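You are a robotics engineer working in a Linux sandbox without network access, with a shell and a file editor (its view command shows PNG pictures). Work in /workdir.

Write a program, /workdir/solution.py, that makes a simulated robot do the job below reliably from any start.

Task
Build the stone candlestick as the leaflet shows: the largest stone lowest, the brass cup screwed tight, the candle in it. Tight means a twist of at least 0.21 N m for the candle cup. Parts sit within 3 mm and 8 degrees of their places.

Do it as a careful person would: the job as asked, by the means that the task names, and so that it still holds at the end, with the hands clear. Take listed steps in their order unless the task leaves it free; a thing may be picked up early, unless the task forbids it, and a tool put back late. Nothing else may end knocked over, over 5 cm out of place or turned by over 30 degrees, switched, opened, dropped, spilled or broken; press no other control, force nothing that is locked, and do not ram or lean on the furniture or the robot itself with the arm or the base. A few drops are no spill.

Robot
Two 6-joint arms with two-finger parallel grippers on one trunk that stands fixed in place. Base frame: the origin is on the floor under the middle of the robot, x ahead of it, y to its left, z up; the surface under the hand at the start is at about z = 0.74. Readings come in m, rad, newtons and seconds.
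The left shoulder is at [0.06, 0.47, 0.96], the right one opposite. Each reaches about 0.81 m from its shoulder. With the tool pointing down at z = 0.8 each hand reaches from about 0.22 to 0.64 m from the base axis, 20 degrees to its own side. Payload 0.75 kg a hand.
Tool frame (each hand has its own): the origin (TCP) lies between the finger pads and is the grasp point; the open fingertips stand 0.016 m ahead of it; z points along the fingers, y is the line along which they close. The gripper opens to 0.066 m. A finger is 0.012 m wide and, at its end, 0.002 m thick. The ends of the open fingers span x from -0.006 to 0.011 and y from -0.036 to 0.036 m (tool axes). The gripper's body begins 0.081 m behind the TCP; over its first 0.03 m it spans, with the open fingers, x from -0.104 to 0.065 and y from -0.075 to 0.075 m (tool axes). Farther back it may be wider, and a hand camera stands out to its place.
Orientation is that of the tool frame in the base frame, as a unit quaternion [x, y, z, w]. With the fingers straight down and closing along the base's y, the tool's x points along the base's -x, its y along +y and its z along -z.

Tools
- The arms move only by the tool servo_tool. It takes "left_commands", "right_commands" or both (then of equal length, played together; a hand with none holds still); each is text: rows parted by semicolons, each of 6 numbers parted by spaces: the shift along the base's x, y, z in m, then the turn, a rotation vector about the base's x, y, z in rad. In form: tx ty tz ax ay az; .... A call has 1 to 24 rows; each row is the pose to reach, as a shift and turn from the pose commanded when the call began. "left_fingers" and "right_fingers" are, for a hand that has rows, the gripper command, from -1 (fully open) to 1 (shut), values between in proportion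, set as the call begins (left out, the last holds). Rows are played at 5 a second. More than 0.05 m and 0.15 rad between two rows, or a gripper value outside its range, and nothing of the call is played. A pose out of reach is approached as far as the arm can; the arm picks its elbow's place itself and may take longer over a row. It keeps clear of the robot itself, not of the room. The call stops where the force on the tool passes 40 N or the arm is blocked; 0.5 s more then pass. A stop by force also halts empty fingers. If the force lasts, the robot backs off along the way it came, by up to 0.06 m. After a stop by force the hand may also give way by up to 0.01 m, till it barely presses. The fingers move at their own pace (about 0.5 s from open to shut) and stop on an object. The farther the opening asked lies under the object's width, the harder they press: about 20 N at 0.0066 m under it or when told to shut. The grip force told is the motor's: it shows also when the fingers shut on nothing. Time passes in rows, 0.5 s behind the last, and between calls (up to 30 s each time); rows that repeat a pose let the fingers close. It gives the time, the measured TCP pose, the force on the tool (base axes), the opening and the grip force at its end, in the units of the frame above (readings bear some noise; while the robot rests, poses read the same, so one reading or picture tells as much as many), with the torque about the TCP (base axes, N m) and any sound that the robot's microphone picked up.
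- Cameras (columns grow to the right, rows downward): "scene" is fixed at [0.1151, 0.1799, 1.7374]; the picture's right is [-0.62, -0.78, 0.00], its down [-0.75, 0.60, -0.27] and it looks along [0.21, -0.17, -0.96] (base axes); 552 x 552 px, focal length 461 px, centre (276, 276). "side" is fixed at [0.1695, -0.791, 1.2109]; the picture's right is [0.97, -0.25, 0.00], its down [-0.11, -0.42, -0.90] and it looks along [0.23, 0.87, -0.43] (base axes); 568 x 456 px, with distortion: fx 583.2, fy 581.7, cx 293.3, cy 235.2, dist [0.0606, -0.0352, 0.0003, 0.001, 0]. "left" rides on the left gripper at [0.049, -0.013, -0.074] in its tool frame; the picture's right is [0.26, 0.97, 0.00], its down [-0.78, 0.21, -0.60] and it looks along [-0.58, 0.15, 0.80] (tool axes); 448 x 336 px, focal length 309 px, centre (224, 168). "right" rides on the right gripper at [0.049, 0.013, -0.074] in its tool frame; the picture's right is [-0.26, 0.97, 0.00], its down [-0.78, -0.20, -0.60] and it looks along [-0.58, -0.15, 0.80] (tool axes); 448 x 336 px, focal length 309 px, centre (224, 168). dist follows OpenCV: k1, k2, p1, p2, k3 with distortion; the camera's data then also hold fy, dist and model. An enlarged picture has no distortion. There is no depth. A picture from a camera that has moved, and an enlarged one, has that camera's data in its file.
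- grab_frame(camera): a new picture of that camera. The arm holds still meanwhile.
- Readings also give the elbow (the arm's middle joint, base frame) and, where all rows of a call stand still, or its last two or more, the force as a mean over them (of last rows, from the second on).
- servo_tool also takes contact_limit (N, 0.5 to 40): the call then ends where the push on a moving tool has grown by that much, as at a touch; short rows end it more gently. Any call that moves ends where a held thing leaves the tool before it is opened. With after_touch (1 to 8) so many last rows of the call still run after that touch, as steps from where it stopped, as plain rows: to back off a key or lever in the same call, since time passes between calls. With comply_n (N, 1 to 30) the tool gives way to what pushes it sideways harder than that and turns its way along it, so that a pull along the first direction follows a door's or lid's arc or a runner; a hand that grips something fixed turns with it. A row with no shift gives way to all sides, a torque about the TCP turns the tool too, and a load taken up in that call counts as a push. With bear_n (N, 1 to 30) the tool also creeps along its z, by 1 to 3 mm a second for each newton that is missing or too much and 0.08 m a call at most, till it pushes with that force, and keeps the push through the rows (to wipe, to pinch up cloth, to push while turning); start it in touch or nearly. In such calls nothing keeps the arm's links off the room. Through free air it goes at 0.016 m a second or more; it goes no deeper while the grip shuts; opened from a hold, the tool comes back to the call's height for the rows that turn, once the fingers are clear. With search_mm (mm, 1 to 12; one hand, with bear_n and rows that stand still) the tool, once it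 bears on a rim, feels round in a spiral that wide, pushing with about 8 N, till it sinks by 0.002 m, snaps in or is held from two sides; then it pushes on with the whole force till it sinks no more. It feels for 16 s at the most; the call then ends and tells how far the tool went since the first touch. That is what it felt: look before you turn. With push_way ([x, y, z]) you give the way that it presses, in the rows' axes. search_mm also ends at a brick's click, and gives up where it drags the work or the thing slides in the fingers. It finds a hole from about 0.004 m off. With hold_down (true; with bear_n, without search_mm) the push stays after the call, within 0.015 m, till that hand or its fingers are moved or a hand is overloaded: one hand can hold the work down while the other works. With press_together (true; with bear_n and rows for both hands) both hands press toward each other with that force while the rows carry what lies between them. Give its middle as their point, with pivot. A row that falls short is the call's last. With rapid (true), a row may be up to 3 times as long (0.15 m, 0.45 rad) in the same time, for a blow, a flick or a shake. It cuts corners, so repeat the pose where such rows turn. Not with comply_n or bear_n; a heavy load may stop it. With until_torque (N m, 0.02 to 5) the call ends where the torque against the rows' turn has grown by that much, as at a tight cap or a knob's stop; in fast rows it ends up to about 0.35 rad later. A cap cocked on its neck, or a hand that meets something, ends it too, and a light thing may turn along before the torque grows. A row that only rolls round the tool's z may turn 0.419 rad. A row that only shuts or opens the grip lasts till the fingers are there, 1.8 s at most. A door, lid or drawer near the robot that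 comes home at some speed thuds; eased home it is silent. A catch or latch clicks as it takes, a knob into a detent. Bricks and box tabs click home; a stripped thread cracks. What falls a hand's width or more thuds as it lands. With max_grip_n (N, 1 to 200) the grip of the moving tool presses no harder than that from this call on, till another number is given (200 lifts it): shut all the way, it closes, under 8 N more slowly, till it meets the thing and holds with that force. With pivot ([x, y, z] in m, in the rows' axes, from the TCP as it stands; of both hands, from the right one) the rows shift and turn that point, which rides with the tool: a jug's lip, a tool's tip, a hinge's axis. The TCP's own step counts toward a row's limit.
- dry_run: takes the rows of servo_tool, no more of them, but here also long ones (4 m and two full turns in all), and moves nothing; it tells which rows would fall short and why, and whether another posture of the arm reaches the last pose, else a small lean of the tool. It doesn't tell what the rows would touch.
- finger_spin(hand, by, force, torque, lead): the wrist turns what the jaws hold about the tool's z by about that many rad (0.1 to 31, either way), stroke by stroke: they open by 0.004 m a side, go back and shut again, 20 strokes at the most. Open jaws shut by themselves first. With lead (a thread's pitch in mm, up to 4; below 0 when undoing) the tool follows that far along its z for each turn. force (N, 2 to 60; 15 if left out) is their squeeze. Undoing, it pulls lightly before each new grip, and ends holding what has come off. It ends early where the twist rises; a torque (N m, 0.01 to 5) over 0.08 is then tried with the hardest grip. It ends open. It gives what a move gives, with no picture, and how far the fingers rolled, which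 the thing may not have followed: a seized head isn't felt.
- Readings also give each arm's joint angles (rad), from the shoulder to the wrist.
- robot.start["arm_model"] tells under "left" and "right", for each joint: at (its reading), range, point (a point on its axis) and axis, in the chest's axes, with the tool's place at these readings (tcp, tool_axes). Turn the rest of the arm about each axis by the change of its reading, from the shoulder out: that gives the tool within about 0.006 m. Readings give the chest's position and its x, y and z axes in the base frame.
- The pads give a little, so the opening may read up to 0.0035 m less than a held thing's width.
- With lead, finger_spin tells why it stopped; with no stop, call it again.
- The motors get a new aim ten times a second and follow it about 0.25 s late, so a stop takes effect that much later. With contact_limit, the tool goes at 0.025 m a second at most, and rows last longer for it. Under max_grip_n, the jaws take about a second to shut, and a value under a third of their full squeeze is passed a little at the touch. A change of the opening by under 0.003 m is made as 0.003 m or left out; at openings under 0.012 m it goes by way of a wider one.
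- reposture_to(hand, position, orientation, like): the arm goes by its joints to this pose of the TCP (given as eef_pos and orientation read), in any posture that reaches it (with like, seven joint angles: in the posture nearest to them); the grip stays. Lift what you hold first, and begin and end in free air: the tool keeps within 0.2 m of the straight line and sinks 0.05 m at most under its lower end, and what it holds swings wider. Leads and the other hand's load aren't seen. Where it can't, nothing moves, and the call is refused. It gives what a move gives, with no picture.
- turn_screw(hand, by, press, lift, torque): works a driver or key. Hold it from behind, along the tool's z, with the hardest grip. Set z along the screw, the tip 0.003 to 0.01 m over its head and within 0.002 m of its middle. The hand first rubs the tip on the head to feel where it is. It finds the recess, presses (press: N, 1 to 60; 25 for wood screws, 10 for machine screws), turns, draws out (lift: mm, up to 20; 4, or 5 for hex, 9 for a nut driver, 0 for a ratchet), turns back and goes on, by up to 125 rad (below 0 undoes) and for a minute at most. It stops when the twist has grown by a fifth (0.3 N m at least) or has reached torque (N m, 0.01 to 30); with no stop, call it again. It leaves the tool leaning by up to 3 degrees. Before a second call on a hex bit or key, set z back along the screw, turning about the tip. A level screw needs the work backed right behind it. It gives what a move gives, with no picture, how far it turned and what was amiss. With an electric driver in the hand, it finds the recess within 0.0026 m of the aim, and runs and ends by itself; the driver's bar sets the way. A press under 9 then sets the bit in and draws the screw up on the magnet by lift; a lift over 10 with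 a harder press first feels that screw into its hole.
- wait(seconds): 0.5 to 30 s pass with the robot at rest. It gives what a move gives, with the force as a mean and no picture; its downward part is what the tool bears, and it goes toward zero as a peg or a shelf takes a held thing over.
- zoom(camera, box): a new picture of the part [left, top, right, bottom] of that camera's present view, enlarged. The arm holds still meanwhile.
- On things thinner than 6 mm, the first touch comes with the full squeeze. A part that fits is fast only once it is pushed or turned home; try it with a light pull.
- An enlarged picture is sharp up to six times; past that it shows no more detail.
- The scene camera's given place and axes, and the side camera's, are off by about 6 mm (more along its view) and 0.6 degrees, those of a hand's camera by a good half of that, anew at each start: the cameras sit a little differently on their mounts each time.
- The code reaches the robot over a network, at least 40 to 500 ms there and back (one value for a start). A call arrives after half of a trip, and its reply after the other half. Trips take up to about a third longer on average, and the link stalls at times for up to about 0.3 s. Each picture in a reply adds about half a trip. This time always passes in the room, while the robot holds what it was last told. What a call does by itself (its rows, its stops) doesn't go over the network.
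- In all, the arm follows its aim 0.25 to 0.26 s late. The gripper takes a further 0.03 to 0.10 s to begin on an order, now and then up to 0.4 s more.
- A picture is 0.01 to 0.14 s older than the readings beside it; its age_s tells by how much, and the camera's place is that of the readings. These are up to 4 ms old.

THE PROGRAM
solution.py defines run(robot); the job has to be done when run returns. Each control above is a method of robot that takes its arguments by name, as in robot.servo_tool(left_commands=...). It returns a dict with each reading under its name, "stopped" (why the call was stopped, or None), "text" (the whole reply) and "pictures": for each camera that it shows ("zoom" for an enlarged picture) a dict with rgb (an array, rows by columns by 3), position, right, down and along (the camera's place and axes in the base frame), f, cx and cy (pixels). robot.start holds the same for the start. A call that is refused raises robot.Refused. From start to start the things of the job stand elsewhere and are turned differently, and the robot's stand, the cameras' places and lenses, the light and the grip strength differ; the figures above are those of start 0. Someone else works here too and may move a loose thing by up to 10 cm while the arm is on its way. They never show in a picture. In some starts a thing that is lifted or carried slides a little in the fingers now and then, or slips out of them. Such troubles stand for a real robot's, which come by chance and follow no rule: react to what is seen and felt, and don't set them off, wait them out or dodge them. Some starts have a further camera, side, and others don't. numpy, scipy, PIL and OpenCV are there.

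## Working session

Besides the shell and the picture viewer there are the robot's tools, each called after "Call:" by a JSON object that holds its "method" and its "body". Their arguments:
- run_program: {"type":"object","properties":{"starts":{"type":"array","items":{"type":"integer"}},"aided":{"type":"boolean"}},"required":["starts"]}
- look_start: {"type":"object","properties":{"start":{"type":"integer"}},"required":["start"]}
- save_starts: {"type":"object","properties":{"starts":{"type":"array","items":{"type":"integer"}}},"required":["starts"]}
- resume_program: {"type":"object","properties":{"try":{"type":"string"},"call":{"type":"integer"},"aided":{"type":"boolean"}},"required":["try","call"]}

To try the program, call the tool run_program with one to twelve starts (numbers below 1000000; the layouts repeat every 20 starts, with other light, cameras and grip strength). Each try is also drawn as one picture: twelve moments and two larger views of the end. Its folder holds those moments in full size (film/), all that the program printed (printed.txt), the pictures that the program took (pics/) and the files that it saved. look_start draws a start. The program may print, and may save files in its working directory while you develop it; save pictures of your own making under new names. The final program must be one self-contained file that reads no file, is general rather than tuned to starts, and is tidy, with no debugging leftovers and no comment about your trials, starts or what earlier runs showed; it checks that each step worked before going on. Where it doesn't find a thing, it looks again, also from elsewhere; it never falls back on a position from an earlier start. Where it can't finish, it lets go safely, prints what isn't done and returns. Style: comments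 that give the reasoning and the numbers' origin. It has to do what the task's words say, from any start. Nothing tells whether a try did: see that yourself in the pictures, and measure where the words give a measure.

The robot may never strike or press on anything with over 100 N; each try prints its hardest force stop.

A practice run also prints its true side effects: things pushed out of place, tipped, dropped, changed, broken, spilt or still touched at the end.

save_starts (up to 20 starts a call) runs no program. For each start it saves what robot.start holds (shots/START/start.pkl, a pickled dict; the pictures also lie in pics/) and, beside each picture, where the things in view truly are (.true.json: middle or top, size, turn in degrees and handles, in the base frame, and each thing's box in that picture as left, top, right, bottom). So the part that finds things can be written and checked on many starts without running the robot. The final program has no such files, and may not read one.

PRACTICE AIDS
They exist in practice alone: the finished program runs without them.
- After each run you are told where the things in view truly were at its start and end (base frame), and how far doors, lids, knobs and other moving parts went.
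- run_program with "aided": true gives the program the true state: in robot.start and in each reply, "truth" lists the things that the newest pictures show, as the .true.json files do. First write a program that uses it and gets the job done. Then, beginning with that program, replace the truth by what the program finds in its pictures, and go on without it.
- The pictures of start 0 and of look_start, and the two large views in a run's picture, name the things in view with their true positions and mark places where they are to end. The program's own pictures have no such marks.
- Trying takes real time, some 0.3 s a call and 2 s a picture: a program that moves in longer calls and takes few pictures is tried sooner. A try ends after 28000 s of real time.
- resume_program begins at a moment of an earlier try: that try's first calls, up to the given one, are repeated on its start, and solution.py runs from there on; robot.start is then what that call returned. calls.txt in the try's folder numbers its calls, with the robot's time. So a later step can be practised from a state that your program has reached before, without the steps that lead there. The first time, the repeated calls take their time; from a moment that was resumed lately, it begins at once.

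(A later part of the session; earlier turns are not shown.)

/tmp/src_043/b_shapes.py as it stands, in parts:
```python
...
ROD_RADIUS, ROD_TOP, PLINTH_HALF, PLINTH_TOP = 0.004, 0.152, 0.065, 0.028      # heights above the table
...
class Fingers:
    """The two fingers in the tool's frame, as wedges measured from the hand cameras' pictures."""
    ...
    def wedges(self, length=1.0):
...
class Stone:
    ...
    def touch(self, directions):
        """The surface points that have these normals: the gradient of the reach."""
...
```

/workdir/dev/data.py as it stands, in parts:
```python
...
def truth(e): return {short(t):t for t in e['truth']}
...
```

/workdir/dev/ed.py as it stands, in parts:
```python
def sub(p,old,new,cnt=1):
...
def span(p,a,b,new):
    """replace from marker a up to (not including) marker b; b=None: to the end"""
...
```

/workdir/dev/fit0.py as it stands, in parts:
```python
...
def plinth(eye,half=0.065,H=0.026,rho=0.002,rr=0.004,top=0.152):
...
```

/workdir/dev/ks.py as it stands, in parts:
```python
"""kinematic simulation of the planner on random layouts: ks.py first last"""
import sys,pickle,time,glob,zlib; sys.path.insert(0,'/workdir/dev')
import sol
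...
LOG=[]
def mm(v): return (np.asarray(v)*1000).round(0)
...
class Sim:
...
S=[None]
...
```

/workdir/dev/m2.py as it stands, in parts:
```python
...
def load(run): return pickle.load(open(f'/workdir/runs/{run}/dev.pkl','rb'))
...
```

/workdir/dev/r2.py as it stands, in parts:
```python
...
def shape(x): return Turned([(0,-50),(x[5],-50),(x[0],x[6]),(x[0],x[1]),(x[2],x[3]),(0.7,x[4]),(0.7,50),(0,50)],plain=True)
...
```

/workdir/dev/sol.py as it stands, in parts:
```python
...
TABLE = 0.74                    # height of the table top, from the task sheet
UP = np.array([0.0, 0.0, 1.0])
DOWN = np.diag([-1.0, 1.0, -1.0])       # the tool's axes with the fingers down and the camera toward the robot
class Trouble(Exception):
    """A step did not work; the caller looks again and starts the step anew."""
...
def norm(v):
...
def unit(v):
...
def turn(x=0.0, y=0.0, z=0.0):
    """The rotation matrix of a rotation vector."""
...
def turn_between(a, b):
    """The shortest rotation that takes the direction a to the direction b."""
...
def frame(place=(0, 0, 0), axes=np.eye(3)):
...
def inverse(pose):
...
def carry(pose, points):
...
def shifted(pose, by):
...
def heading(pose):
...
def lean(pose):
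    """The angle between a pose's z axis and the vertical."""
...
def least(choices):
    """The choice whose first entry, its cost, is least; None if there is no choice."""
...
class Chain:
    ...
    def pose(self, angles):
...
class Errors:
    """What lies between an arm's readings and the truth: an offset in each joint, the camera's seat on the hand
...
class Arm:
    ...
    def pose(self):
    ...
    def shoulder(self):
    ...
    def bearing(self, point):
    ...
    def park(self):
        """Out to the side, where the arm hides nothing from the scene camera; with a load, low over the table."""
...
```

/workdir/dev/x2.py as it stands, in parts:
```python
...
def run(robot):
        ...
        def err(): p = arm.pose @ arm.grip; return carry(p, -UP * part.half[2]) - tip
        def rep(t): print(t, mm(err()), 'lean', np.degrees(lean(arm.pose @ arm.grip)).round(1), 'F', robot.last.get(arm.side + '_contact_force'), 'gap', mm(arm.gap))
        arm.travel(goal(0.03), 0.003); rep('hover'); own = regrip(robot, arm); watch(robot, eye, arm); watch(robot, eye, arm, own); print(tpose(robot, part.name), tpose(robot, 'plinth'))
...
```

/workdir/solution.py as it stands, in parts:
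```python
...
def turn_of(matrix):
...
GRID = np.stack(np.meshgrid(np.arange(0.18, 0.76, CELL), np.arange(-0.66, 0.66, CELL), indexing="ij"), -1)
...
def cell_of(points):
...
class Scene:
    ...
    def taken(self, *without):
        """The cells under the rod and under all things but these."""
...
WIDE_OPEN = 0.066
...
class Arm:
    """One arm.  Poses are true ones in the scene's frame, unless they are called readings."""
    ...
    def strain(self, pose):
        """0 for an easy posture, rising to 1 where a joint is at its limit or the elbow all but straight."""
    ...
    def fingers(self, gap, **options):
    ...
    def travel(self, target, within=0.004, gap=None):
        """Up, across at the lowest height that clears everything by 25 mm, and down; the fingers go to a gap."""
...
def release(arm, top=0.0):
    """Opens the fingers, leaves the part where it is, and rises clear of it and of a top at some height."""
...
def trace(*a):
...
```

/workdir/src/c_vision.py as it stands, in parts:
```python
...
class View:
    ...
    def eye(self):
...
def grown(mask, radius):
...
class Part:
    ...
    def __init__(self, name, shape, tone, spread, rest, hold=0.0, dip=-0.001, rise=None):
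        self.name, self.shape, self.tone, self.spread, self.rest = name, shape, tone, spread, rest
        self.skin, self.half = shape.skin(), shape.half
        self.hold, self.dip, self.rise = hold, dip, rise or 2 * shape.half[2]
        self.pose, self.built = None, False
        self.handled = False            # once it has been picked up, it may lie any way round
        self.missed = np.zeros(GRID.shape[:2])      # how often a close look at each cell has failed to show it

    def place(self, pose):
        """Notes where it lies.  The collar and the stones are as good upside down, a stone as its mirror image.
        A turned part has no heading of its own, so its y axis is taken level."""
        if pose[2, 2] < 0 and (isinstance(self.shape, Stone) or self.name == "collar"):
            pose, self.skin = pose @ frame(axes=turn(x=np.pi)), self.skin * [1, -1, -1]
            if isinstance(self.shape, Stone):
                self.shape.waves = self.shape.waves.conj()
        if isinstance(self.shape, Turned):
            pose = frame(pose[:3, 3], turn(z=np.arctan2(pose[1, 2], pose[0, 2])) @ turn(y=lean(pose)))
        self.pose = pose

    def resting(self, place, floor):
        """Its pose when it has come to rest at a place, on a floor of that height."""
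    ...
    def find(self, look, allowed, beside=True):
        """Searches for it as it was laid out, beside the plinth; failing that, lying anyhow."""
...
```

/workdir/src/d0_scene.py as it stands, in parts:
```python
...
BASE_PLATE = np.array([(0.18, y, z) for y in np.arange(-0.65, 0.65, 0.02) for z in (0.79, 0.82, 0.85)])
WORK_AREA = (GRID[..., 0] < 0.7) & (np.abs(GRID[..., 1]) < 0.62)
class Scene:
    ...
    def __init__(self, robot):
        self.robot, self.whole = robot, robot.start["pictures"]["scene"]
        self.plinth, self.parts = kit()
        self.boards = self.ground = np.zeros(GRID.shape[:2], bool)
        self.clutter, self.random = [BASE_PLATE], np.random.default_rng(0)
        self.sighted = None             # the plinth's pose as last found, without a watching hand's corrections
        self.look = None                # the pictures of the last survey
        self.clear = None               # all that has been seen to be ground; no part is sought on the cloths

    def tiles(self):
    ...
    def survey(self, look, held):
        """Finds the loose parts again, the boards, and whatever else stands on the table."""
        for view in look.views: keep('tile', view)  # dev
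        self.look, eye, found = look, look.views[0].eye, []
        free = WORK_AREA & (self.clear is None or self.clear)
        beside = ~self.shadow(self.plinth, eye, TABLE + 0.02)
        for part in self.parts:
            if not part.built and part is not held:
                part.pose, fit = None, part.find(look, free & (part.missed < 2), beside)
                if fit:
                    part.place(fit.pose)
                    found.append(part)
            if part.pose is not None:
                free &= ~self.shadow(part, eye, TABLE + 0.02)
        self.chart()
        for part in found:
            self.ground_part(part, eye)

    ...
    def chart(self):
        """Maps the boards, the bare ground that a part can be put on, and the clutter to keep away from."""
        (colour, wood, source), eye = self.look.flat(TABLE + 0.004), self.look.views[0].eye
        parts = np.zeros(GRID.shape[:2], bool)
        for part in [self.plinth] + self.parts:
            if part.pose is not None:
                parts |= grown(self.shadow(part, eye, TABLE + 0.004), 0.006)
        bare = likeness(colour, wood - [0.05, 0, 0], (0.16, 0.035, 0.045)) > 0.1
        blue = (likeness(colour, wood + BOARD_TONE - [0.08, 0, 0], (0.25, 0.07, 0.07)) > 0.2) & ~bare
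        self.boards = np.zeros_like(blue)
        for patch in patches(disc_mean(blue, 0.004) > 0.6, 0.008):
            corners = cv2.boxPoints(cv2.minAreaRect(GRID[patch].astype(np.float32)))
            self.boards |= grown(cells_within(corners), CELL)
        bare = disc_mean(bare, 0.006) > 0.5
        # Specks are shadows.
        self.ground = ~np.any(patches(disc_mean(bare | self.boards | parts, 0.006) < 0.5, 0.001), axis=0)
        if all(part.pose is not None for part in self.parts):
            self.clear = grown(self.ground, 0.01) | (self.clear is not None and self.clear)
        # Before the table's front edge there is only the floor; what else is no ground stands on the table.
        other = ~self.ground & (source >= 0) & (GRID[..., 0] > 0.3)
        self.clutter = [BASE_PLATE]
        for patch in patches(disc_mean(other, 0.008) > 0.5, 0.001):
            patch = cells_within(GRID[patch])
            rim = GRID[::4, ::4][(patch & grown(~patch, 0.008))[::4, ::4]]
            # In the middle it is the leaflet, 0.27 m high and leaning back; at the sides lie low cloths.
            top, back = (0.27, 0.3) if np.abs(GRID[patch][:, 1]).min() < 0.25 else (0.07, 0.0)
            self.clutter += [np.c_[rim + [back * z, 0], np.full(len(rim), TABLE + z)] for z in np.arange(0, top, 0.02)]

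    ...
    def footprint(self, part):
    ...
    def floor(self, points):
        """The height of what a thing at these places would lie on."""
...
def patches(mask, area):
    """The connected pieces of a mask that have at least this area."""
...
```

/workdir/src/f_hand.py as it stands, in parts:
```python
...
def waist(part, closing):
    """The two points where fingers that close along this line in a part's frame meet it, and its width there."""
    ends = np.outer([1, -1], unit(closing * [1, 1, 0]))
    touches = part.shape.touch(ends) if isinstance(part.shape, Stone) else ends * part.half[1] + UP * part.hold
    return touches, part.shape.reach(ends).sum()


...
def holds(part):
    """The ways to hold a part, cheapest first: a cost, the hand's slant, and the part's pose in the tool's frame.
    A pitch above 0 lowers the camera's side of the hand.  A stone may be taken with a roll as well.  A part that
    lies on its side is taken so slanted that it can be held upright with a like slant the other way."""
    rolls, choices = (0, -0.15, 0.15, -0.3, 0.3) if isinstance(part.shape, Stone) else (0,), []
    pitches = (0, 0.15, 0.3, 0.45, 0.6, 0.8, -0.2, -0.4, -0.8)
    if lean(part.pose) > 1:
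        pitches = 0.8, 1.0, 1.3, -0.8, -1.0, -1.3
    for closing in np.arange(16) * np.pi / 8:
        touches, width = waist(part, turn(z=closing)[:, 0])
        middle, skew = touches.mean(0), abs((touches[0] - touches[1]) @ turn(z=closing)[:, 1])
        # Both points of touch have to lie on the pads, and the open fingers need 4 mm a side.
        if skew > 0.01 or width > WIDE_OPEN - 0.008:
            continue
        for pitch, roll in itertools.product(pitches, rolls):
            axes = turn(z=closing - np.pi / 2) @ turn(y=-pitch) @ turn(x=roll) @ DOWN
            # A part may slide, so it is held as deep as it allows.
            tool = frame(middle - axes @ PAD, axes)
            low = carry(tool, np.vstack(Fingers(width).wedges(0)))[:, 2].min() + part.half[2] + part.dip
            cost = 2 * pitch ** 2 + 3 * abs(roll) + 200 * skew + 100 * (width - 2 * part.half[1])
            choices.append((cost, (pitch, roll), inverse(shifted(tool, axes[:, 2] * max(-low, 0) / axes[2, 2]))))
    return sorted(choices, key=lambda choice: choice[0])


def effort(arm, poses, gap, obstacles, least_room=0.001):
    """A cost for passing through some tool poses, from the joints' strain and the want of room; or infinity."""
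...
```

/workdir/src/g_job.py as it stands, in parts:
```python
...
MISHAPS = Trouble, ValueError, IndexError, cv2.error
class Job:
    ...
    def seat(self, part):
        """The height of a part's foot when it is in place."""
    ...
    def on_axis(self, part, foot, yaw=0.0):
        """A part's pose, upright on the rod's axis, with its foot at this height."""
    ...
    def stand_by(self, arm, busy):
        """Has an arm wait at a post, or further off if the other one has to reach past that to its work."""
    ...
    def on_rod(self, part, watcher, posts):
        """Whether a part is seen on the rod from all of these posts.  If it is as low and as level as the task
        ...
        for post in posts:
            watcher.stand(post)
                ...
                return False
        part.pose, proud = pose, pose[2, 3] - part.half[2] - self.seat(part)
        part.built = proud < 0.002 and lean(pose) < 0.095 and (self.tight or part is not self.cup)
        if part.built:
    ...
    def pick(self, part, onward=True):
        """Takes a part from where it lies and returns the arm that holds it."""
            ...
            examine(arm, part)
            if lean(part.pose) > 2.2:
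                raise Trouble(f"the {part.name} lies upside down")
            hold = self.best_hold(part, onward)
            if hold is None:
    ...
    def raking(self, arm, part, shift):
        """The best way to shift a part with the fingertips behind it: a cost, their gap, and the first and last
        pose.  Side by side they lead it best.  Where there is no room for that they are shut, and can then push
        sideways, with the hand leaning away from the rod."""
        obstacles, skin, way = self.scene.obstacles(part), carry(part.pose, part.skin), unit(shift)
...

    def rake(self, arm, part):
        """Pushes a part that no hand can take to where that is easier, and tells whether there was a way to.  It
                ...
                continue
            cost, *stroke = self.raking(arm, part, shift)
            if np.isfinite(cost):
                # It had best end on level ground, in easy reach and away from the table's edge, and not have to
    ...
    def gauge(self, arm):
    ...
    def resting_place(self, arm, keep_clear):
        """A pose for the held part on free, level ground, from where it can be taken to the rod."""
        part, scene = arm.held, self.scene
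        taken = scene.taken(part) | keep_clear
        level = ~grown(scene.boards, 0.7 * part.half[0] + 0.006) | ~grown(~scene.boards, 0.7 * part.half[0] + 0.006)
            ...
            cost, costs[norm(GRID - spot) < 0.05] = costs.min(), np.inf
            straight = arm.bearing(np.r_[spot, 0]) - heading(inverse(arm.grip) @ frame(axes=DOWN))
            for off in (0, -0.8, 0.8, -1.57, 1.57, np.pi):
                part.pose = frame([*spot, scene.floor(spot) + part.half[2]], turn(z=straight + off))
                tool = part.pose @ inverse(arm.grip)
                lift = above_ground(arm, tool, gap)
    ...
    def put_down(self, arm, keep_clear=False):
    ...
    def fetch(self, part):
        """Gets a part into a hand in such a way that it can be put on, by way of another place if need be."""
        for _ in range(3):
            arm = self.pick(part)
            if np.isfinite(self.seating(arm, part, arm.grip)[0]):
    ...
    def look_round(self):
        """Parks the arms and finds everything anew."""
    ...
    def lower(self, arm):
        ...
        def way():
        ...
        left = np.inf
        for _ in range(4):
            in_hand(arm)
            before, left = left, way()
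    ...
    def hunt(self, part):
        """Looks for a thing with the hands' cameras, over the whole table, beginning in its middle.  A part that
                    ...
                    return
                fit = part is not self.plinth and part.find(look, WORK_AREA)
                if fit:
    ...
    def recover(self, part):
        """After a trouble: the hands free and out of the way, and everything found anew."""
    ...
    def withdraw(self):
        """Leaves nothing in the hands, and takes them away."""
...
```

```bash
cd /workdir; grep -h "LANDED grey\|NOT REC" runs/043_start441/trace.txt runs/043_start445/trace.txt | cut -c1-150; grep -A14 "LANDED grey" runs/043_start441/trace.txt | cut -c1-150;  grep -A8 "LANDED grey" runs/043_start445/trace.txt | cut -c1-150; ls runs/043_start44[145]/ck* | tr '\n' ' '; grep -h "LANDED drip" runs/043_start*/trace.txt | cut -c1-150; grep -A3 "LANDED drip" runs/043_start451/trace.txt | cut -c1-150
```

```text
209 LANDED grey stone (array([346., 209., 12.]), 0) seen None
442 NOT RECOVERED grey stone
179 LANDED grey stone (array([242., 88., 12.]), 0) seen (array([242.6, 83.6, 11.8]), np.float64(0.0))
319 NOT RECOVERED grey stone
764 NOT RECOVERED black stone
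209 LANDED grey stone (array([346., 209., 12.]), 0) seen None
236   examine grey stone [0.52 0.46] [-21.8 9.4 21.2] mm [153.4 -27.6 -81.7] deg at [728.6 168.8 735.7] lean 135.0
245   examine grey stone [0.81 0.82] [-2.9 0.9 -2.2] mm [1.6 -1. 7.8] deg at [725.5 180.4 751.6] lean 0.0
254   examine grey stone [0.87 0.84] [0.5 -2.6 -0.4] mm [-0.2 0.4 -0.1] deg at [726. 177.8 751.2] lean 0.0
254 TROUBLE no hand can take the grey stone where it lies 
263 survey [381.8 -29.2] missing ['grey stone']
267   watch 0.93 [-1.3 1.5 -1.4] mm [0.7 0.2 -0. ] deg
267   on rod grey stone 0.39 0.12 [0.4 0. 42.4] mm [0.6 0.4 78.7] deg
267       truth [346. 209. 752.] tilt 0
267 LIES grey stone (array([346., 209., 12.]), 0) seen None
291   examine grey stone [0.58 0.81] [12.8 10.3 -1.7] mm [160. 47.2 -16.8] deg at [725.1 180.3 752.4] lean 179.0
299   examine grey stone [0.87 0.87] [1.2 -1.7 -0.3] mm [-0.4 0.6 -1.6] deg at [726.3 178.6 752.1] lean 0.0
299 TROUBLE no hand can take the grey stone where it lies 
308 survey [381.8 -29.2] missing ['grey stone']
312   watch 0.94 [-2.2 1.5 -2.1] mm [0.6 0.2 0.1] deg
179 LANDED grey stone (array([242., 88., 12.]), 0) seen (array([242.6, 83.6, 11.8]), np.float64(0.0))
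186   examine grey stone [0.86 0.87] [0.2 1.2 -0.8] mm [-0. -0.3 6.2] deg at [600. 61.1 751. ] lean 0.0
195   examine grey stone [0.88 0.84] [0.5 -1.2 1. ] mm [0.1 0.3 0.5] deg at [600.4 59.9 752. ] lean 0.0
195 TROUBLE no hand can take the grey stone where it lies 
205 survey [357.3 -23.6] missing []
209   watch 0.94 [0.4 2.5 1.1] mm [0.6 0.2 -0.2] deg
209   on rod grey stone 0.46 0.11 [0.1 0.1 80.7] mm [-4.1 4. 74.1] deg
209       truth [242. 88. 752.] tilt 0
209 LIES grey stone (array([242., 88., 12.]), 0) seen (array([242.5, 83.6, 11.8]), np.float64(0.0))
runs/043_start441/ck209.z runs/043_start441/ck267.z runs/043_start441/ck312.z runs/043_start441/ck352.z runs/043_start441/ck404.z runs/043_start441/ck451.z runs/043_start441/ck492.z runs/043_start441/ck537.z runs/043_start441/ck573.z runs/043_start441/ck628.z runs/043_start441/ck668.z runs/043_start441/ck686.z runs/043_start441/ck734.z runs/043_start441/ck768.z runs/043_start441/ck8.z runs/043_start441/ck802.z runs/043_start441/ck851.z runs/043_start441/ck887.z runs/043_start441/ck942.z runs/043_start441/ck976.z runs/043_start444/ck166.z runs/043_start444/ck235.z runs/043_start444/ck270.z runs/043_start444/ck300.z runs/043_start444/ck331.z runs/043_start444/ck363.z runs/043_start444/ck395.z runs/043_start444/ck425.z runs/043_start444/ck464.z runs/043_start444/ck514.z runs/043_start444/ck552.z runs/043_start444/ck604.z runs/043_start444/ck639.z runs/043_start444/ck665.z runs/043_start444/ck690.z runs/043_start444/ck720.z runs/043_start444/ck745.z runs/043_start444/ck773.z runs/043_start444/ck8.z runs/043_start444/ck811.z runs/043_start444/ck859.z runs/043_start444/ck896.z runs/043_start444/ck919.z runs/043_start444/ck941.z runs/043_start444/ck963.z runs/043_start444/ck985.z runs/043_start445/ck179.z runs/043_start445/ck209.z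 runs/043_start445/ck241.z runs/043_start445/ck273.z runs/043_start445/ck302.z runs/043_start445/ck328.z runs/043_start445/ck367.z runs/043_start445/ck430.z runs/043_start445/ck466.z runs/043_start445/ck512.z runs/043_start445/ck550.z runs/043_start445/ck583.z runs/043_start445/ck612.z runs/043_start445/ck675.z runs/043_start445/ck708.z runs/043_start445/ck745.z runs/043_start445/ck773.z runs/043_start445/ck8.z runs/043_start445/ck808.z runs/043_start445/ck836.z runs/043_start445/ck884.z runs/043_start445/ck920.z 873 LANDED drip dish (array([237., -128., 4.]), 180) seen (array([235.4, -125.7, 6.8]), np.float64(175.0))
976 LANDED drip dish (array([83., -48., 18.]), 36) seen (array([82.6, -46.8, 17.9]), np.float64(34.0))
795 LANDED drip dish (array([60., -89., 23.]), 25) seen (array([61.2, -93. , 4.5]), np.float64(0.0))
922 LANDED drip dish (array([48., -51., 32.]), 0) seen (array([49.4, -48.9, 41.9]), np.float64(159.0))
896 LANDED drip dish (array([107., -90., 4.]), 180) seen (array([103. , -88.4, 7.1]), np.float64(174.0))
920 LANDED drip dish (array([54., -105., 12.]), 18) seen (array([54.5, -105.4, 4.5]), np.float64(0.0))
714 LANDED drip dish (array([51., -87., 4.]), 0) seen (array([51.1, -86.2, 4.5]), np.float64(0.0))
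691 LANDED drip dish (array([64., -100., 4.]), 0) seen (array([66.8, -100.3, 13. ]), np.float64(161.0))
738 LANDED drip dish (array([140., -107., 4.]), 0) seen (array([138.5, -107.6, 8.8]), np.float64(171.0))
829 LANDED drip dish (array([69., -69., 4.]), 180) seen (array([69.1, -66.7, 6.1]), np.float64(177.0))
763 LANDED drip dish (array([43., -98., 4.]), 0) seen (array([41.3, -97.2, 4.5]), np.float64(0.0))
872 LANDED drip dish (array([380., -510., 9.]), 11) seen None
872 LANDED drip dish (array([380., -510., 9.]), 11) seen None
902   examine drip dish [0.37 0.12] [10.6 -4.5 0.2] mm [-143.9 -31.2 81.4] deg at [540.7 -592.4 775.5] lean 144.0
903 TROUBLE the drip dish is not where it was 
911 survey [364.4 -102.4] missing ['drip dish']
```

```bash
cd /workdir; cat > /tmp/e3.py <<'EOF'
import sys; sys.path.insert(0,'/workdir/dev')
from ed import *
# where parts are sought
sub('d0_scene.py','''        self.clear = None               # all that has been seen to be ground; no part is sought on the cloths
''','''        self.clear = self.ground.copy()         # where neither the leaflet nor a cloth has been seen, once at least
''')
sub('d0_scene.py','''        free = WORK_AREA & (self.clear is None or self.clear)
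''','''        free = (self.clear if self.clear.any() else WORK_AREA).copy()
''')
sub('d0_scene.py','''        if all(part.pose is not None for part in self.parts):
            self.clear = grown(self.ground, 0.01) | (self.clear is not None and self.clear)
''','')
sub('d0_scene.py','''        self.clutter = [BASE_PLATE]
        for patch''','''        self.clear |= ~np.any(patches(other, 0.007), axis=0)        # the largest stone covers 0.004 m^2
        self.clutter = [BASE_PLATE]
        for patch''')
sub('g_job.py','part.find(look, WORK_AREA)','part.find(look, self.scene.clear)')
# (d)
sub('g_job.py','''        """The best way to shift a part with the fingertips behind it: a cost, their gap, and the first and last
        pose.  Side by side they lead it best.  Where there is no room for that they are shut, and can then push
        sideways, with the hand leaning away from the rod."""''','''        """The best way to shift a part with the fingertips behind it: a cost, their gap, and the first and last
        pose.  Side by side they lead it best.  Where there is no room for that they are shut, and can then push
        sideways, with the hand leaning away from the rod."""''')
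sub('g_job.py','''    def rake(self, arm, part):''','''    def hooking(self, arm, part, shift):
        """The like for a stone that the fingers cannot get behind: it is drawn with a corner of their shut tips
        in its hole."""
        obstacles, hole, choices = self.scene.obstacles(part), carry(part.pose, UP * part.half[2]), [(np.inf,)]
        if isinstance(part.shape, Stone) and lean(part.pose) < 0.15:
            for off, pitch in itertools.product((0, -0.5, 0.5), (0.4, 0.6, 0.8, 1.0)):
                axes = turn(z=arm.bearing(hole) + off) @ turn(y=-pitch) @ DOWN
                start = frame(hole - UP * 0.002 - axes @ (Fingers.tip.max(0) * [1, 0, 1]), axes)
                poses = [shifted(start, by) for by in (UP * 0.03, 0, shift / 2, shift)]
                choices.append((5 + abs(off) + pitch + effort(arm, poses, 0.0, obstacles), 0.0, start, poses[-1]))
        return least(choices)

    def rake(self, arm, part):''')
sub('g_job.py','''            cost, *stroke = self.raking(arm, part, shift)
''','''            cost, *stroke = least([self.raking(arm, part, shift), self.hooking(arm, part, shift)])
''')
# (e)
sub('c_vision.py','''        self.missed =''','''        self.inverted = False           # the dish or the cup, last seen upside down
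        self.missed =''')
sub('c_vision.py','''turn(y=lean(pose)))
        self.pose = pose
''','''turn(y=lean(pose)))
        self.pose, self.inverted = pose, lean(pose) > 2.2
''')
sub('f_hand.py','''    touches = part.shape.touch(ends) if isinstance(part.shape, Stone) else ends * part.half[1] + UP * part.hold
''','''    hold = -0.002 if part.inverted else part.hold       # upside down, the dish's rim lies too near the table
    touches = part.shape.touch(ends) if isinstance(part.shape, Stone) else ends * part.half[1] + UP * hold
''')
span('f_hand.py','''    lies on its side is taken so slanted''','''    for closing in np.arange(16)''','''    lies on its side is taken so slanted that it can be held upright with a like slant the other way.  In the
    same way, one that lies upside down can be laid on its side."""
    rolls, choices = (0, -0.15, 0.15, -0.3, 0.3) if isinstance(part.shape, Stone) else (0,), []
    pitches, up, dip = (0, 0.15, 0.3, 0.45, 0.6, 0.8, -0.2, -0.4, -0.8), UP, part.dip
    if lean(part.pose) > 2.2:
        pitches, up, dip = (2.38, -2.38), -UP, -0.001
    elif lean(part.pose) > 1:
        pitches = 0.8, 1.0, 1.3, -0.8, -1.0, -1.3
''')
sub('f_hand.py','''            low = carry(tool, np.vstack(Fingers(width).wedges(0)))[:, 2].min() + part.half[2] + part.dip
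''','''            low = (carry(tool, np.vstack(Fingers(width).wedges(0))) @ up).min() + part.half[2] + dip
            tool = shifted(tool, axes[:, 2] * max(-low, 0) / (axes[:, 2] @ up))
''')
sub('f_hand.py','''inverse(shifted(tool, axes[:, 2] * max(-low, 0) / axes[2, 2]))))''','''inverse(tool)))''')
sub('g_job.py','''            if lean(part.pose) > 2.2:
                raise Trouble(f"the {part.name} lies upside down")
''','')
sub('g_job.py','''        """A pose for the held part on free, level ground, from where it can be taken to the rod."""
        part, scene = arm.held, self.scene
''','''        """A pose for the held part on free, level ground, from where it can be taken to the rod.  One that was
        taken upside down is set on its side.  The cup then lies there; the dish topples onto its base, which is
        its heavy side."""
        part, scene = arm.held, self.scene
        stance = frame(axes=turn_between(unit(arm.grip[2, :3] * [1, 1, 0]), -UP) if part.inverted else np.eye(3))
''')
sub('g_job.py','''heading(inverse(arm.grip) @ frame(axes=DOWN))
            for off in (0, -0.8, 0.8, -1.57, 1.57, np.pi):
                part.pose = frame([*spot, scene.floor(spot) + part.half[2]], turn(z=straight + off))
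''','''heading(stance @ inverse(arm.grip) @ frame(axes=DOWN))
            for off in (0, -0.8, 0.8, -1.57, 1.57, np.pi):
                part.pose = frame(axes=turn(z=straight + off)) @ stance
                part.pose = part.resting(spot, scene.floor(spot))
''')
sub('g_job.py','''        for _ in range(3):
            arm = self.pick(part)''','''        for _ in range(4):
            arm = self.pick(part)''')
EOF
python3 /tmp/e3.py; python3 dev/build.py; sed -n 40,58p src/b_shapes.py
cat > dev/kf.py <<'EOF'
"""kinematic sim: far stones and upside-down parts.  kf.py first last kind"""
from ks import *
import ks
from multiprocessing import Pool
PREP=pickle.load(open('/workdir/dev/prepared.pkl','rb'))
_ex=sol.examine
def examine(arm,part):
    if part.name=='drip dish' and 1.2<lean(part.pose)<1.9: part.pose=frame([*(part.pose[:3,3]-part.pose[:3,2]*.03)[:2],arm.scene.floor(part.pose[:3,3])+part.half[2]])
    _ex(arm,part); part.place(part.pose)
sol.examine=examine
def fallen(seed,kind):
    d=PREP[seed%len(PREP)]
    class R: start=d['start']; Refused=KeyError
    job=Job(R()); S[0]=Sim(job); rng=job.rng=np.random.default_rng(seed); sc=job.scene; sc.boards,sc.ground,sc.clutter=d['maps']; job.off=np.zeros(2)
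    for p,q in zip([sc.plinth]+sc.parts,d['poses']): p.pose=q
    for a,v in zip(job.arms,d['err']): a.errors=Errors(a.chain,a.errors.told_mount,v); job.gauged[a]=sc.plinth.pose
    k=int(rng.choice([0,0,1,1,2,3,4] if kind=='far' else [6,7]))
    for p in job.parts[:k]:
        p.pose=job.on_axis(p,job.seat(p),rng.uniform(-3.2,3.2)); p.built=p.handled=True; job.plinth.shape.built=min(job.seat(p)+p.rise-TABLE,ROD_TOP)
    part=job.parts[k]; part.handled=True; P=job.plinth.pose; part.pose=None
    others=np.any([sc.footprint(p) for p in job.parts[k+1:]+[job.plinth]]+[~sc.ground],0)
    for _ in range(5000):
        part.pose=frame(axes=turn(z=rng.uniform(-3.2,3.2))@turn(x=np.pi*(k>5)))
        place=np.r_[rng.uniform(.5,.74),rng.uniform(-.4,.4),0] if kind=='far' else P[:3,3]+np.r_[rng.uniform(-1,1,2)*.17,0]
        part.place(part.resting(place,sc.floor(place))); far=min(norm(place[:2]-a.shoulder[:2]) for a in job.arms)
        if not (sc.footprint(part)&others).any() and place[0]>.25 and (kind!='far' or .65<far<.76): return job,part,far
def two(seed):
    r=fallen(seed,sys.argv[3])
    if r is None: return
    job,part,far=r; LOG.clear(); t=time.time(); at=mm(part.pose[:2,3]); rel=mm((part.pose-job.plinth.pose)[:2,3]); why=''
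    for a in job.arms: a.park()
    try: job.fetch(part)
    except Trouble as e: why=str(e)
    c=lambda k:sum(k in l for l in LOG)
    print(seed,part.name,at,rel,'far %.2f'%far,'rake',c(' rake'),'hook',sum(' rake' in l and l.endswith('gap 0.0') for l in LOG),'down',c('put down'),'%.0fs'%(time.time()-t),why[:30],[b[:50] for b in S[0].bad[:2]] or '',flush=True)
    if len(sys.argv)>4: print('\n'.join(LOG))
if __name__=='__main__':
    with Pool() as p: p.map(two,range(int(sys.argv[1]),int(sys.argv[2])),1)
EOF
cd dev; export OMP_NUM_THREADS=1; time python3 kf.py 0 24 far; time python3 kf.py 0 16 inv
```

```text
2047 lines
class Fingers:
    """The two fingers in the tool's frame, as wedges measured from the hand cameras' pictures."""
    tip = box((-0.0012, 0.0, 0.0156), (0.0086, 0.0020, 0.0156))[::2]        # y counts from the pad outward
    root = box((-0.0176, 0.0046, -0.03), (0.0178, 0.0221, -0.03))[::2]

    def __init__(self, gap):
        self.gap = gap

    def wedges(self, length=1.0):
        corners = np.vstack([self.tip, self.tip + length * (self.root - self.tip)]) + [0, self.gap / 2, 0]
        return corners, corners * [1, -1, 1]

    def outline(self, eye):
        pieces = []
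        for wedge in self.wedges():
            points, normals = block_outline(wedge, eye, 0.002)
            free = points[:, 2] > -0.02         # further back the wedge runs into the finger's base
            pieces.append((points[free], normals[free], LIT))
        return joined(pieces)
0 tan stone [ 675. -259.] [ 295. -199.] far 0.66 rake 0 hook 0 down 0 1s  
2 tan stone [583.   9.] [193.  49.] far 0.69 rake 0 hook 0 down 0 2s  
3 tan stone [561. -14.] [201.  56.] far 0.68 rake 0 hook 0 down 0 2s  
4 tan stone [615. -56.] [215.  14.] far 0.71 rake 0 hook 0 down 0 2s  
1 white stone [699. -73.] [359. -73.] far 0.75 rake 0 hook 0 down 0 8s no hand can take the white sto 
5 red stone [ 657. -212.] [ 277. -242.] far 0.65 rake 0 hook 0 down 0 1s  
6 white stone [ 662. -136.] [ 282. -106.] far 0.68 rake 0 hook 0 down 0 1s  
8 tan stone [526. -17.] [156. -67.] far 0.65 rake 0 hook 0 down 0 2s  
7 black stone [561. -44.] [171. -74.] far 0.67 rake 0 hook 0 down 0 4s  
10 tan stone [581.  61.] [221. 121.] far 0.66 rake 0 hook 0 down 0 1s  
11 grey stone [582. -51.] [212.  -6.] far 0.67 rake 0 hook 0 down 0 1s  
12 red stone [604. -75.] [ 177. -147.] far 0.67 rake 0 hook 0 down 0 1s  
13 black stone [598.  14.] [218.  44.] far 0.71 rake 0 hook 0 down 0 4s  
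9 white stone [687. 173.] [307. 223.] far 0.67 rake 1 hook 1 down 0 9s  
15 black stone [ 673. -124.] [ 303. -174.] far 0.71 rake 0 hook 0 down 0 3s  
16 white stone [572.  49.] [212. 109.] far 0.66 rake 0 hook 0 down 0 1s  
17 tan stone [593. -57.] [213.  -7.] far 0.68 rake 0 hook 0 down 0 2s  
18 black stone [718. 311.] [368. 331.] far 0.68 rake 0 hook 0 down 0 3s  
14 grey stone [612.  58.] [232.  98.] far 0.69 rake 1 hook 1 down 0 10s  
19 red stone [ 629. -151.] [ 289. -161.] far 0.65 rake 0 hook 0 down 0 1s  
21 white stone [ 662. -242.] [ 292. -202.] far 0.65 rake 0 hook 0 down 0 1s  
20 black stone [ 686. -260.] [ 316. -210.] far 0.67 rake 0 hook 0 down 0 3s  
22 tan stone [737. 281.] [337. 321.] far 0.68 rake 0 hook 0 down 0 1s  
23 grey stone [704. 351.] [324. 391.] far 0.66 rake 0 hook 0 down 0 1s  
1 drip dish [ 357. -161.] [  17. -161.] far 0.43 rake 0 hook 0 down 1 4s  
0 cup [528.  47.] [148. 107.] far 0.61 rake 0 hook 0 down 1 4s  
2 cup [435. 119.] [ 45. 159.] far 0.51 rake 0 hook 0 down 1 4s  
3 cup [ 515. -143.] [155. -73.] far 0.56 rake 0 hook 0 down 1 4s  
4 cup [415.  67.] [ 15. 137.] far 0.55 rake 0 hook 0 down 1 4s  
5 cup [550.  82.] [170.  52.] far 0.62 rake 0 hook 0 down 1 4s  
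6 drip dish [ 441. -158.] [  61. -128.] far 0.48 rake 0 hook 0 down 1 4s  
8 cup [263. -54.] [-107. -104.] far 0.46 rake 0 hook 0 down 1 4s  
9 drip dish [544.  47.] [164.  97.] far 0.63 rake 0 hook 0 down 1 3s  
10 cup [515.  51.] [155. 111.] far 0.62 rake 0 hook 0 down 1 4s  
7 cup [307.  11.] [-83. -19.] far 0.51 rake 2 hook 0 down 1 17s  
11 drip dish [522.  -4.] [152.  41.] far 0.65 rake 0 hook 0 down 1 4s  
12 cup [549. -98.] [ 122. -169.] far 0.61 rake 0 hook 0 down 1 4s  
13 cup [ 545. -103.] [165. -73.] far 0.59 rake 0 hook 0 down 1 3s  
14 drip dish [431. 120.] [ 51. 160.] far 0.51 rake 0 hook 0 down 1 4s  
15 cup [532. 146.] [162.  96.] far 0.59 rake 0 hook 0 down 1 3s  
real	0m34.733s
user	1m4.250s
sys	0m0.449s

real	0m38.461s
user	1m13.013s
sys	0m0.391s
```

```bash
cd /workdir; cat > /tmp/e4.py <<'EOF'
import sys; sys.path.insert(0,'/workdir/dev')
from ed import *
sub('g_job.py','''        stance = frame(axes=turn_between(unit(arm.grip[2, :3] * [1, 1, 0]), -UP) if part.inverted else np.eye(3))
''','''        fingers = arm.grip[2, :3]
        stance = frame(axes=turn_between(unit(fingers * [1, 1, 0]), -UP) if fingers[2] > 0 else np.eye(3))
''')
sub('g_job.py','''        part.pose, proud = pose, pose[2, 3] - part.half[2] - self.seat(part)
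        part.built = proud''','''        part.place(pose)
        proud = pose[2, 3] - part.half[2] - self.seat(part)
        part.built = proud''')
EOF
python3 /tmp/e4.py
cat > dev/x15.py <<'EOF'
def main(job):
    """far stones drawn in by their hole; dish and cup turned upside down and recovered"""
    import os
    G = globals(); num = os.getcwd().split('start')[-1]; num = int(num) if num.isdigit() else 0; rng = np.random.default_rng(num); sc = job.scene
    def tell(tag, part):
        SPY[0].grab_frame(camera='scene'); t = SPY[0].truth.get(part.name)
        trace(tag, part.name, t and (mm(np.array(t['centre'])), t.get('tilt')))
    @contextlib.contextmanager
    def patched(where, **k):
        get, put = (where.get, where.__setitem__) if isinstance(where, dict) else (lambda n: getattr(where, n), lambda n, v: setattr(where, n, v))
        old = {n: get(n) for n in k}
        for n, v in k.items(): put(n, v)
        try: yield
        finally:
            for n, v in old.items(): put(n, v)
    def tries(what, part, count=3):
        for _ in range(count):
            try:
                if part.pose is None: job.hunt(part)
                what(); return True
            except MISHAPS as m:
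                trace('TROUBLE', m, '' if isinstance(m, Trouble) else traceback.format_exc())
                with contextlib.suppress(*MISHAPS): job.recover(part)
    holds0, best0 = holds, Job.best_hold
    only = lambda *p: patched(G, holds=lambda part: [h for h in holds0(part) if h[1][0] in p and not h[1][1]])
    job.look_round()
    for arm in job.arms: tries(lambda: job.gauge(arm), job.plinth)
    far = np.minimum(*(norm(GRID - a.shoulder[:2]) for a in job.arms))
    def away(part):
        with only(.6, .8, .45): arm = job.pick(part, onward=False)
        job.put_down(arm, far < rng.uniform(.66, .69) - part.half[0] - .015)
    def draw(part):
        def best(self, p, onward=True): return None if far[cell_of(p.pose[:3, 3])] > .625 else best0(self, p, onward)
        rake0 = Job.rake
        def rake(self, arm, p):
            tell('BEFORE', p); r = rake0(self, arm, p); trace('goal', mm(p.pose[:3, 3])); tell('AFTER', p); return r
        follow0 = Arm.follow
        def follow(s, readings, gap=None):
            follow0(s, readings, gap)
            if s.gap < .003: trace('    tip', mm(carry(s.pose, Fingers.tip.max(0) * [1, 0, 1])), 'F', np.round(SPY[0].last[s.side + '_contact_force'], 1))
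        with patched(Job, best_hold=best, raking=lambda *a: (np.inf,), rake=rake), patched(Arm, follow=follow): arm = job.pick(part)
        job.put_down(arm)
    def tip_over(part):
        with only(.8, -.8): arm = job.pick(part, onward=False)
        obstacles, choices = sc.obstacles(part), []
        free = GRID[~grown(sc.taken(part) | ~sc.ground, .07) & (GRID[..., 0] > .3) & (far < .6)]
        tilt = turn_between(unit(arm.grip[2, :3] * [1, 1, 0]), -UP); extra = turn(*unit(turn_of(tilt)) * 2.3)
        for _ in range(600):
            spot = free[rng.integers(len(free))]
            pose = frame([*spot, TABLE + rng.uniform(.05, .1)], turn(z=rng.uniform(-3.2, 3.2)) @ extra); tool = pose @ inverse(arm.grip)
            if arm.strain(tool) < .9: choices.append((effort(arm, [tool, shifted(tool, UP * .04)], WIDE_OPEN, obstacles, .012) + 100 * pose[2, 3], tool))
        cost, tool = least(choices) or (np.inf, None)
        if not np.isfinite(cost): raise Trouble('no place to tip over')
        job.stand_by(arm.other, tool[:3, 3]); arm.travel(tool, .006); release(arm); job.look_round()
    def invert(part):
        def under(p):
            was, p.pose, p.inverted = p.pose, frame(axes=DOWN), True
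            try: return holds0(p)
            finally: p.pose = was
        with patched(G, holds=under): arm = job.pick(part, onward=False)
        with patched(G, turn_between=lambda *a: DOWN): job.put_down(arm)
        job.look_round()
    def right(part):
        release0 = release
        def rel(arm, top=0.0): p = arm.held; release0(arm, top); tell('RELEASED', p)
        with patched(G, release=rel):
            arm = job.fetch(part); trace('FETCHED', part.name); job.put_down(arm)
    stone, dish, cup = job.parts[num % 2], job.parts[6], job.cup
    if tries(lambda: away(stone), stone, 2): trace('RESULT draw', tries(lambda: draw(stone), stone))
    if tries(lambda: tip_over(dish), dish, 2): tell('FLIPPED', dish); trace('RESULT dish', tries(lambda: right(dish), dish))
    if tries(lambda: tip_over(cup), cup, 2):
        tell('FLIPPED', cup)
        if cup.pose is not None and not cup.inverted: tries(lambda: invert(cup), cup, 2); tell('FLIPPED', cup)
        trace('RESULT cup', tries(lambda: right(cup), cup))
    job.withdraw()
EOF
python3 dev/build.py hook x15; python3 -m py_compile solution.py
```

```text
2049 lines
```

Call:
{"method": "run_program", "body": {"starts": [20,21,22,23,24,25], "aided": true}}

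```text
start 20: the program ran to its end; ended at 1342 s after 549 calls; force stops 0; side effects: none; picture: runs/044_start20/film.png
truly, at the start (base frame, m): slate plinth middle [0.498, -0.063, 0.816], turned -120.0 degrees; drilled stone middle [0.33, -0.087, 0.752], turned -84.0 degrees; drilled stone middle [0.464, 0.346, 0.759], turned -20.0 degrees; drilled stone middle [0.533, 0.114, 0.756], turned 60.0 degrees; drilled stone middle [0.334, 0.308, 0.757], turned 22.0 degrees; drilled stone middle [0.465, 0.223, 0.757], turned 12.0 degrees; wooden collar middle [0.352, -0.284, 0.761], turned 94.0 degrees; drip dish middle [0.437, -0.283, 0.76], turned 94.0 degrees; candle middle [0.447, -0.368, 0.798], turned 94.0 degrees; candle cup middle [0.374, -0.337, 0.765], turned 157.0 degrees; stone board middle [0.415, 0.226, 0.744], turned -92.0 degrees; fittings board middle [0.4, -0.326, 0.752], turned -86.0 degrees; leaflet middle [0.721, -0.006, 0.873], turned -86.0 degrees
truly, at the end (base frame, m): slate plinth middle [0.498, -0.063, 0.816], turned -120.0 degrees; drilled stone middle [0.422, 0.509, 0.752], turned 96.0 degrees; drilled stone middle [0.479, 0.364, 0.759], turned -22.0 degrees; drilled stone middle [0.545, 0.128, 0.755], turned 57.0 degrees; drilled stone middle [0.347, 0.329, 0.757], turned 21.0 degrees; drilled stone middle [0.476, 0.241, 0.757], turned 10.0 degrees; wooden collar middle [0.352, -0.284, 0.761], turned 94.0 degrees; drip dish middle [0.57, -0.365, 0.744], turned 98.0 degrees; candle middle [0.448, -0.368, 0.798], turned 95.0 degrees; candle cup middle [0.32, 0.061, 0.757], turned 126.0 degrees; fittings board middle [0.4, -0.326, 0.752], turned -86.0 degrees
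done 549 2729

start 21: the program ran to its end; ended at 812 s after 334 calls; force stops 0; side effects: none; picture: runs/044_start21/film.png
truly, at the start (base frame, m): slate plinth middle [0.55, 0.09, 0.816], turned -79.0 degrees; drilled stone middle [0.39, -0.004, 0.752], turned 131.0 degrees; drilled stone middle [0.5, 0.432, 0.759], turned 2.0 degrees; drilled stone middle [0.354, 0.101, 0.75], turned -111.0 degrees; drilled stone middle [0.43, 0.525, 0.749], turned 2.0 degrees; drilled stone middle [0.487, 0.352, 0.757], turned -136.0 degrees; wooden collar middle [0.412, -0.144, 0.761], turned 95.0 degrees; drip dish middle [0.497, -0.141, 0.76], turned 95.0 degrees; candle middle [0.51, -0.226, 0.798], turned 95.0 degrees; candle cup middle [0.421, -0.234, 0.765], turned 95.0 degrees; stone board middle [0.463, 0.34, 0.744], turned -81.0 degrees; fittings board middle [0.461, -0.185, 0.752], turned -85.0 degrees
truly, at the end (base frame, m): slate plinth middle [0.55, 0.09, 0.816], turned -79.0 degrees; drilled stone middle [0.39, -0.004, 0.752], turned 131.0 degrees; drilled stone middle [0.538, 0.517, 0.751], turned 50.0 degrees; drilled stone middle [0.354, 0.101, 0.75], turned -111.0 degrees; drilled stone middle [0.43, 0.525, 0.749], turned 2.0 degrees; drilled stone middle [0.489, 0.35, 0.757], turned -136.0 degrees; wooden collar middle [0.412, -0.146, 0.761], turned 96.0 degrees; drip dish middle [0.374, -0.087, 0.749], turned 47.0 degrees; candle middle [0.511, -0.228, 0.798], turned 96.0 degrees; candle cup middle [0.357, -0.17, 0.757], turned 19.0 degrees
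done 334 1791

start 22: the program ran to its end; ended at 1075 s after 418 calls; force stops 0; side effects: none; picture: runs/044_start22/film.png
truly, at the start (base frame, m): slate plinth middle [0.497, 0.041, 0.816], turned -98.0 degrees; drilled stone middle [0.523, 0.215, 0.76], turned 178.0 degrees; drilled stone middle [0.416, 0.4, 0.759], turned 6.0 degrees; drilled stone middle [0.299, 0.01, 0.75], turned -170.0 degrees; drilled stone middle [0.286, 0.347, 0.757], turned -69.0 degrees; drilled stone middle [0.36, 0.27, 0.757], turned 143.0 degrees; wooden collar middle [0.374, -0.169, 0.761], turned 86.0 degrees; drip dish middle [0.458, -0.18, 0.76], turned 86.0 degrees; candle middle [0.457, -0.265, 0.798], turned 86.0 degrees; candle cup middle [0.368, -0.259, 0.765], turned 86.0 degrees; fittings board middle [0.416, -0.217, 0.752], turned -94.0 degrees; stone board middle [0.386, 0.305, 0.744], turned -77.0 degrees
truly, at the end (base frame, m): slate plinth middle [0.497, 0.041, 0.816], turned -98.0 degrees; drilled stone middle [0.48, 0.244, 0.76], turned 103.0 degrees; drilled stone middle [0.416, 0.4, 0.759], turned 6.0 degrees; drilled stone middle [0.299, 0.01, 0.75], turned -170.0 degrees; drilled stone middle [0.286, 0.347, 0.757], turned -69.0 degrees; drilled stone middle [0.36, 0.27, 0.757], turned 143.0 degrees; wooden collar middle [0.369, -0.172, 0.761], turned 87.0 degrees; drip dish middle [0.525, -0.335, 0.744], turned -125.0 degrees; candle middle [0.456, -0.266, 0.798], turned 87.0 degrees; candle cup middle [0.379, -0.114, 0.757], turned -170.0 degrees; stone board middle [0.386, 0.305, 0.744], turned -77.0 degrees
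done 418 2105

start 23: the program ran to its end; ended at 1242 s after 457 calls; force stops 0; side effects: none; picture: runs/044_start23/film.png
truly, at the start (base frame, m): slate plinth middle [0.476, -0.011, 0.816], turned 1.0 degrees; drilled stone middle [0.477, 0.128, 0.76], turned 108.0 degrees; drilled stone middle [0.363, 0.384, 0.757], turned 95.0 degrees; drilled stone middle [0.534, 0.228, 0.758], turned 14.0 degrees; drilled stone middle [0.333, 0.039, 0.749], turned 50.0 degrees; drilled stone middle [0.455, 0.259, 0.757], turned -16.0 degrees; wooden collar middle [0.38, -0.222, 0.761], turned 88.0 degrees; drip dish middle [0.465, -0.231, 0.76], turned 88.0 degrees; candle middle [0.466, -0.316, 0.798], turned 88.0 degrees; candle cup middle [0.37, -0.273, 0.765], turned -114.0 degrees; stone board middle [0.443, 0.249, 0.744], turned -88.0 degrees; fittings board middle [0.423, -0.269, 0.752], turned -92.0 degrees; leaflet middle [0.753, -0.07, 0.873], turned -92.0 degrees
truly, at the end (base frame, m): slate plinth middle [0.476, -0.011, 0.816], turned 1.0 degrees; drilled stone middle [0.477, 0.128, 0.76], turned 108.0 degrees; drilled stone middle [0.523, 0.352, 0.759], turned 120.0 degrees; drilled stone middle [0.534, 0.228, 0.758], turned 14.0 degrees; drilled stone middle [0.333, 0.039, 0.749], turned 50.0 degrees; drilled stone middle [0.455, 0.259, 0.757], turned -16.0 degrees; wooden collar middle [0.38, -0.222, 0.761], turned 88.0 degrees; drip dish middle [0.488, -0.412, 0.744], turned -56.0 degrees; candle middle [0.466, -0.316, 0.798], turned 88.0 degrees; candle cup middle [0.637, -0.213, 0.758], turned 135.0 degrees
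done 457 2626

start 24: the program ran to its end; ended at 1239 s after 541 calls; force stops 0; side effects: none; picture: runs/044_start24/film.png
truly, at the start (base frame, m): slate plinth middle [0.465, -0.063, 0.816], turned -89.0 degrees; drilled stone middle [0.455, 0.1, 0.76], turned 43.0 degrees; drilled stone middle [0.42, 0.309, 0.759], turned 12.0 degrees; drilled stone middle [0.339, -0.177, 0.75], turned 163.0 degrees; drilled stone middle [0.32, 0.122, 0.757], turned -95.0 degrees; drilled stone middle [0.394, 0.178, 0.757], turned -10.0 degrees; wooden collar middle [0.364, -0.278, 0.761], turned 94.0 degrees; drip dish middle [0.449, -0.278, 0.76], turned 94.0 degrees; candle middle [0.459, -0.362, 0.798], turned 94.0 degrees; candle cup middle [0.369, -0.368, 0.765], turned 94.0 degrees; stone board middle [0.399, 0.212, 0.744], turned -71.0 degrees; fittings board middle [0.411, -0.32, 0.752], turned -86.0 degrees; leaflet middle [0.742, -0.097, 0.873], turned -86.0 degrees
truly, at the end (base frame, m): slate plinth middle [0.465, -0.063, 0.816], turned -89.0 degrees; drilled stone middle [0.522, 0.337, 0.752], turned 30.0 degrees; drilled stone middle [0.42, 0.309, 0.759], turned 12.0 degrees; drilled stone middle [0.339, -0.177, 0.75], turned 163.0 degrees; drilled stone middle [0.32, 0.122, 0.757], turned -95.0 degrees; drilled stone middle [0.394, 0.178, 0.757], turned -10.0 degrees; wooden collar middle [0.364, -0.278, 0.761], turned 94.0 degrees; drip dish middle [0.533, -0.472, 0.744], turned 38.0 degrees; candle middle [0.459, -0.362, 0.798], turned 94.0 degrees; candle cup middle [0.476, -0.249, 0.765], turned -109.0 degrees; fittings board middle [0.412, -0.32, 0.752], turned -86.0 degrees
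done 541 2439

start 25: the program ran to its end; ended at 1100 s after 461 calls; force stops 0; side effects: none; picture: runs/044_start25/film.png
truly, at the start (base frame, m): slate plinth middle [0.456, -0.006, 0.816], turned -53.0 degrees; drilled stone middle [0.489, 0.214, 0.752], turned -103.0 degrees; drilled stone middle [0.317, 0.441, 0.759], turned 57.0 degrees; drilled stone middle [0.337, 0.22, 0.758], turned 161.0 degrees; drilled stone middle [0.284, 0.001, 0.749], turned 102.0 degrees; drilled stone middle [0.384, 0.289, 0.757], turned -121.0 degrees; wooden collar middle [0.323, -0.167, 0.761], turned 84.0 degrees; drip dish middle [0.407, -0.181, 0.76], turned 84.0 degrees; candle middle [0.404, -0.266, 0.798], turned 84.0 degrees; candle cup middle [0.36, -0.237, 0.765], turned -25.0 degrees; fittings board middle [0.363, -0.217, 0.752], turned -96.0 degrees; stone board middle [0.345, 0.325, 0.744], turned -99.0 degrees
truly, at the end (base frame, m): slate plinth middle [0.456, -0.006, 0.816], turned -53.0 degrees; drilled stone middle [0.489, 0.214, 0.752], turned -103.0 degrees; drilled stone middle [0.531, 0.391, 0.751], turned 35.0 degrees; drilled stone middle [0.337, 0.22, 0.758], turned 161.0 degrees; drilled stone middle [0.284, 0.001, 0.749], turned 102.0 degrees; drilled stone middle [0.384, 0.289, 0.757], turned -121.0 degrees; wooden collar middle [0.323, -0.135, 0.761], turned 84.0 degrees; drip dish middle [0.525, -0.243, 0.744], turned -99.0 degrees; candle middle [0.402, -0.233, 0.798], turned 83.0 degrees; candle cup middle [0.445, -0.333, 0.757], turned 16.0 degrees; stone board middle [0.345, 0.325, 0.744], turned -99.0 degrees; towel middle [0.602, 0.591, 0.761], its own corners [[0.707, 0.614, 0.758], [0.707, 0.53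, 0.749], [0.558, 0.619, 0.742], [0.51, 0.724, 0.743]], 26% lying open
done 461 2312
```

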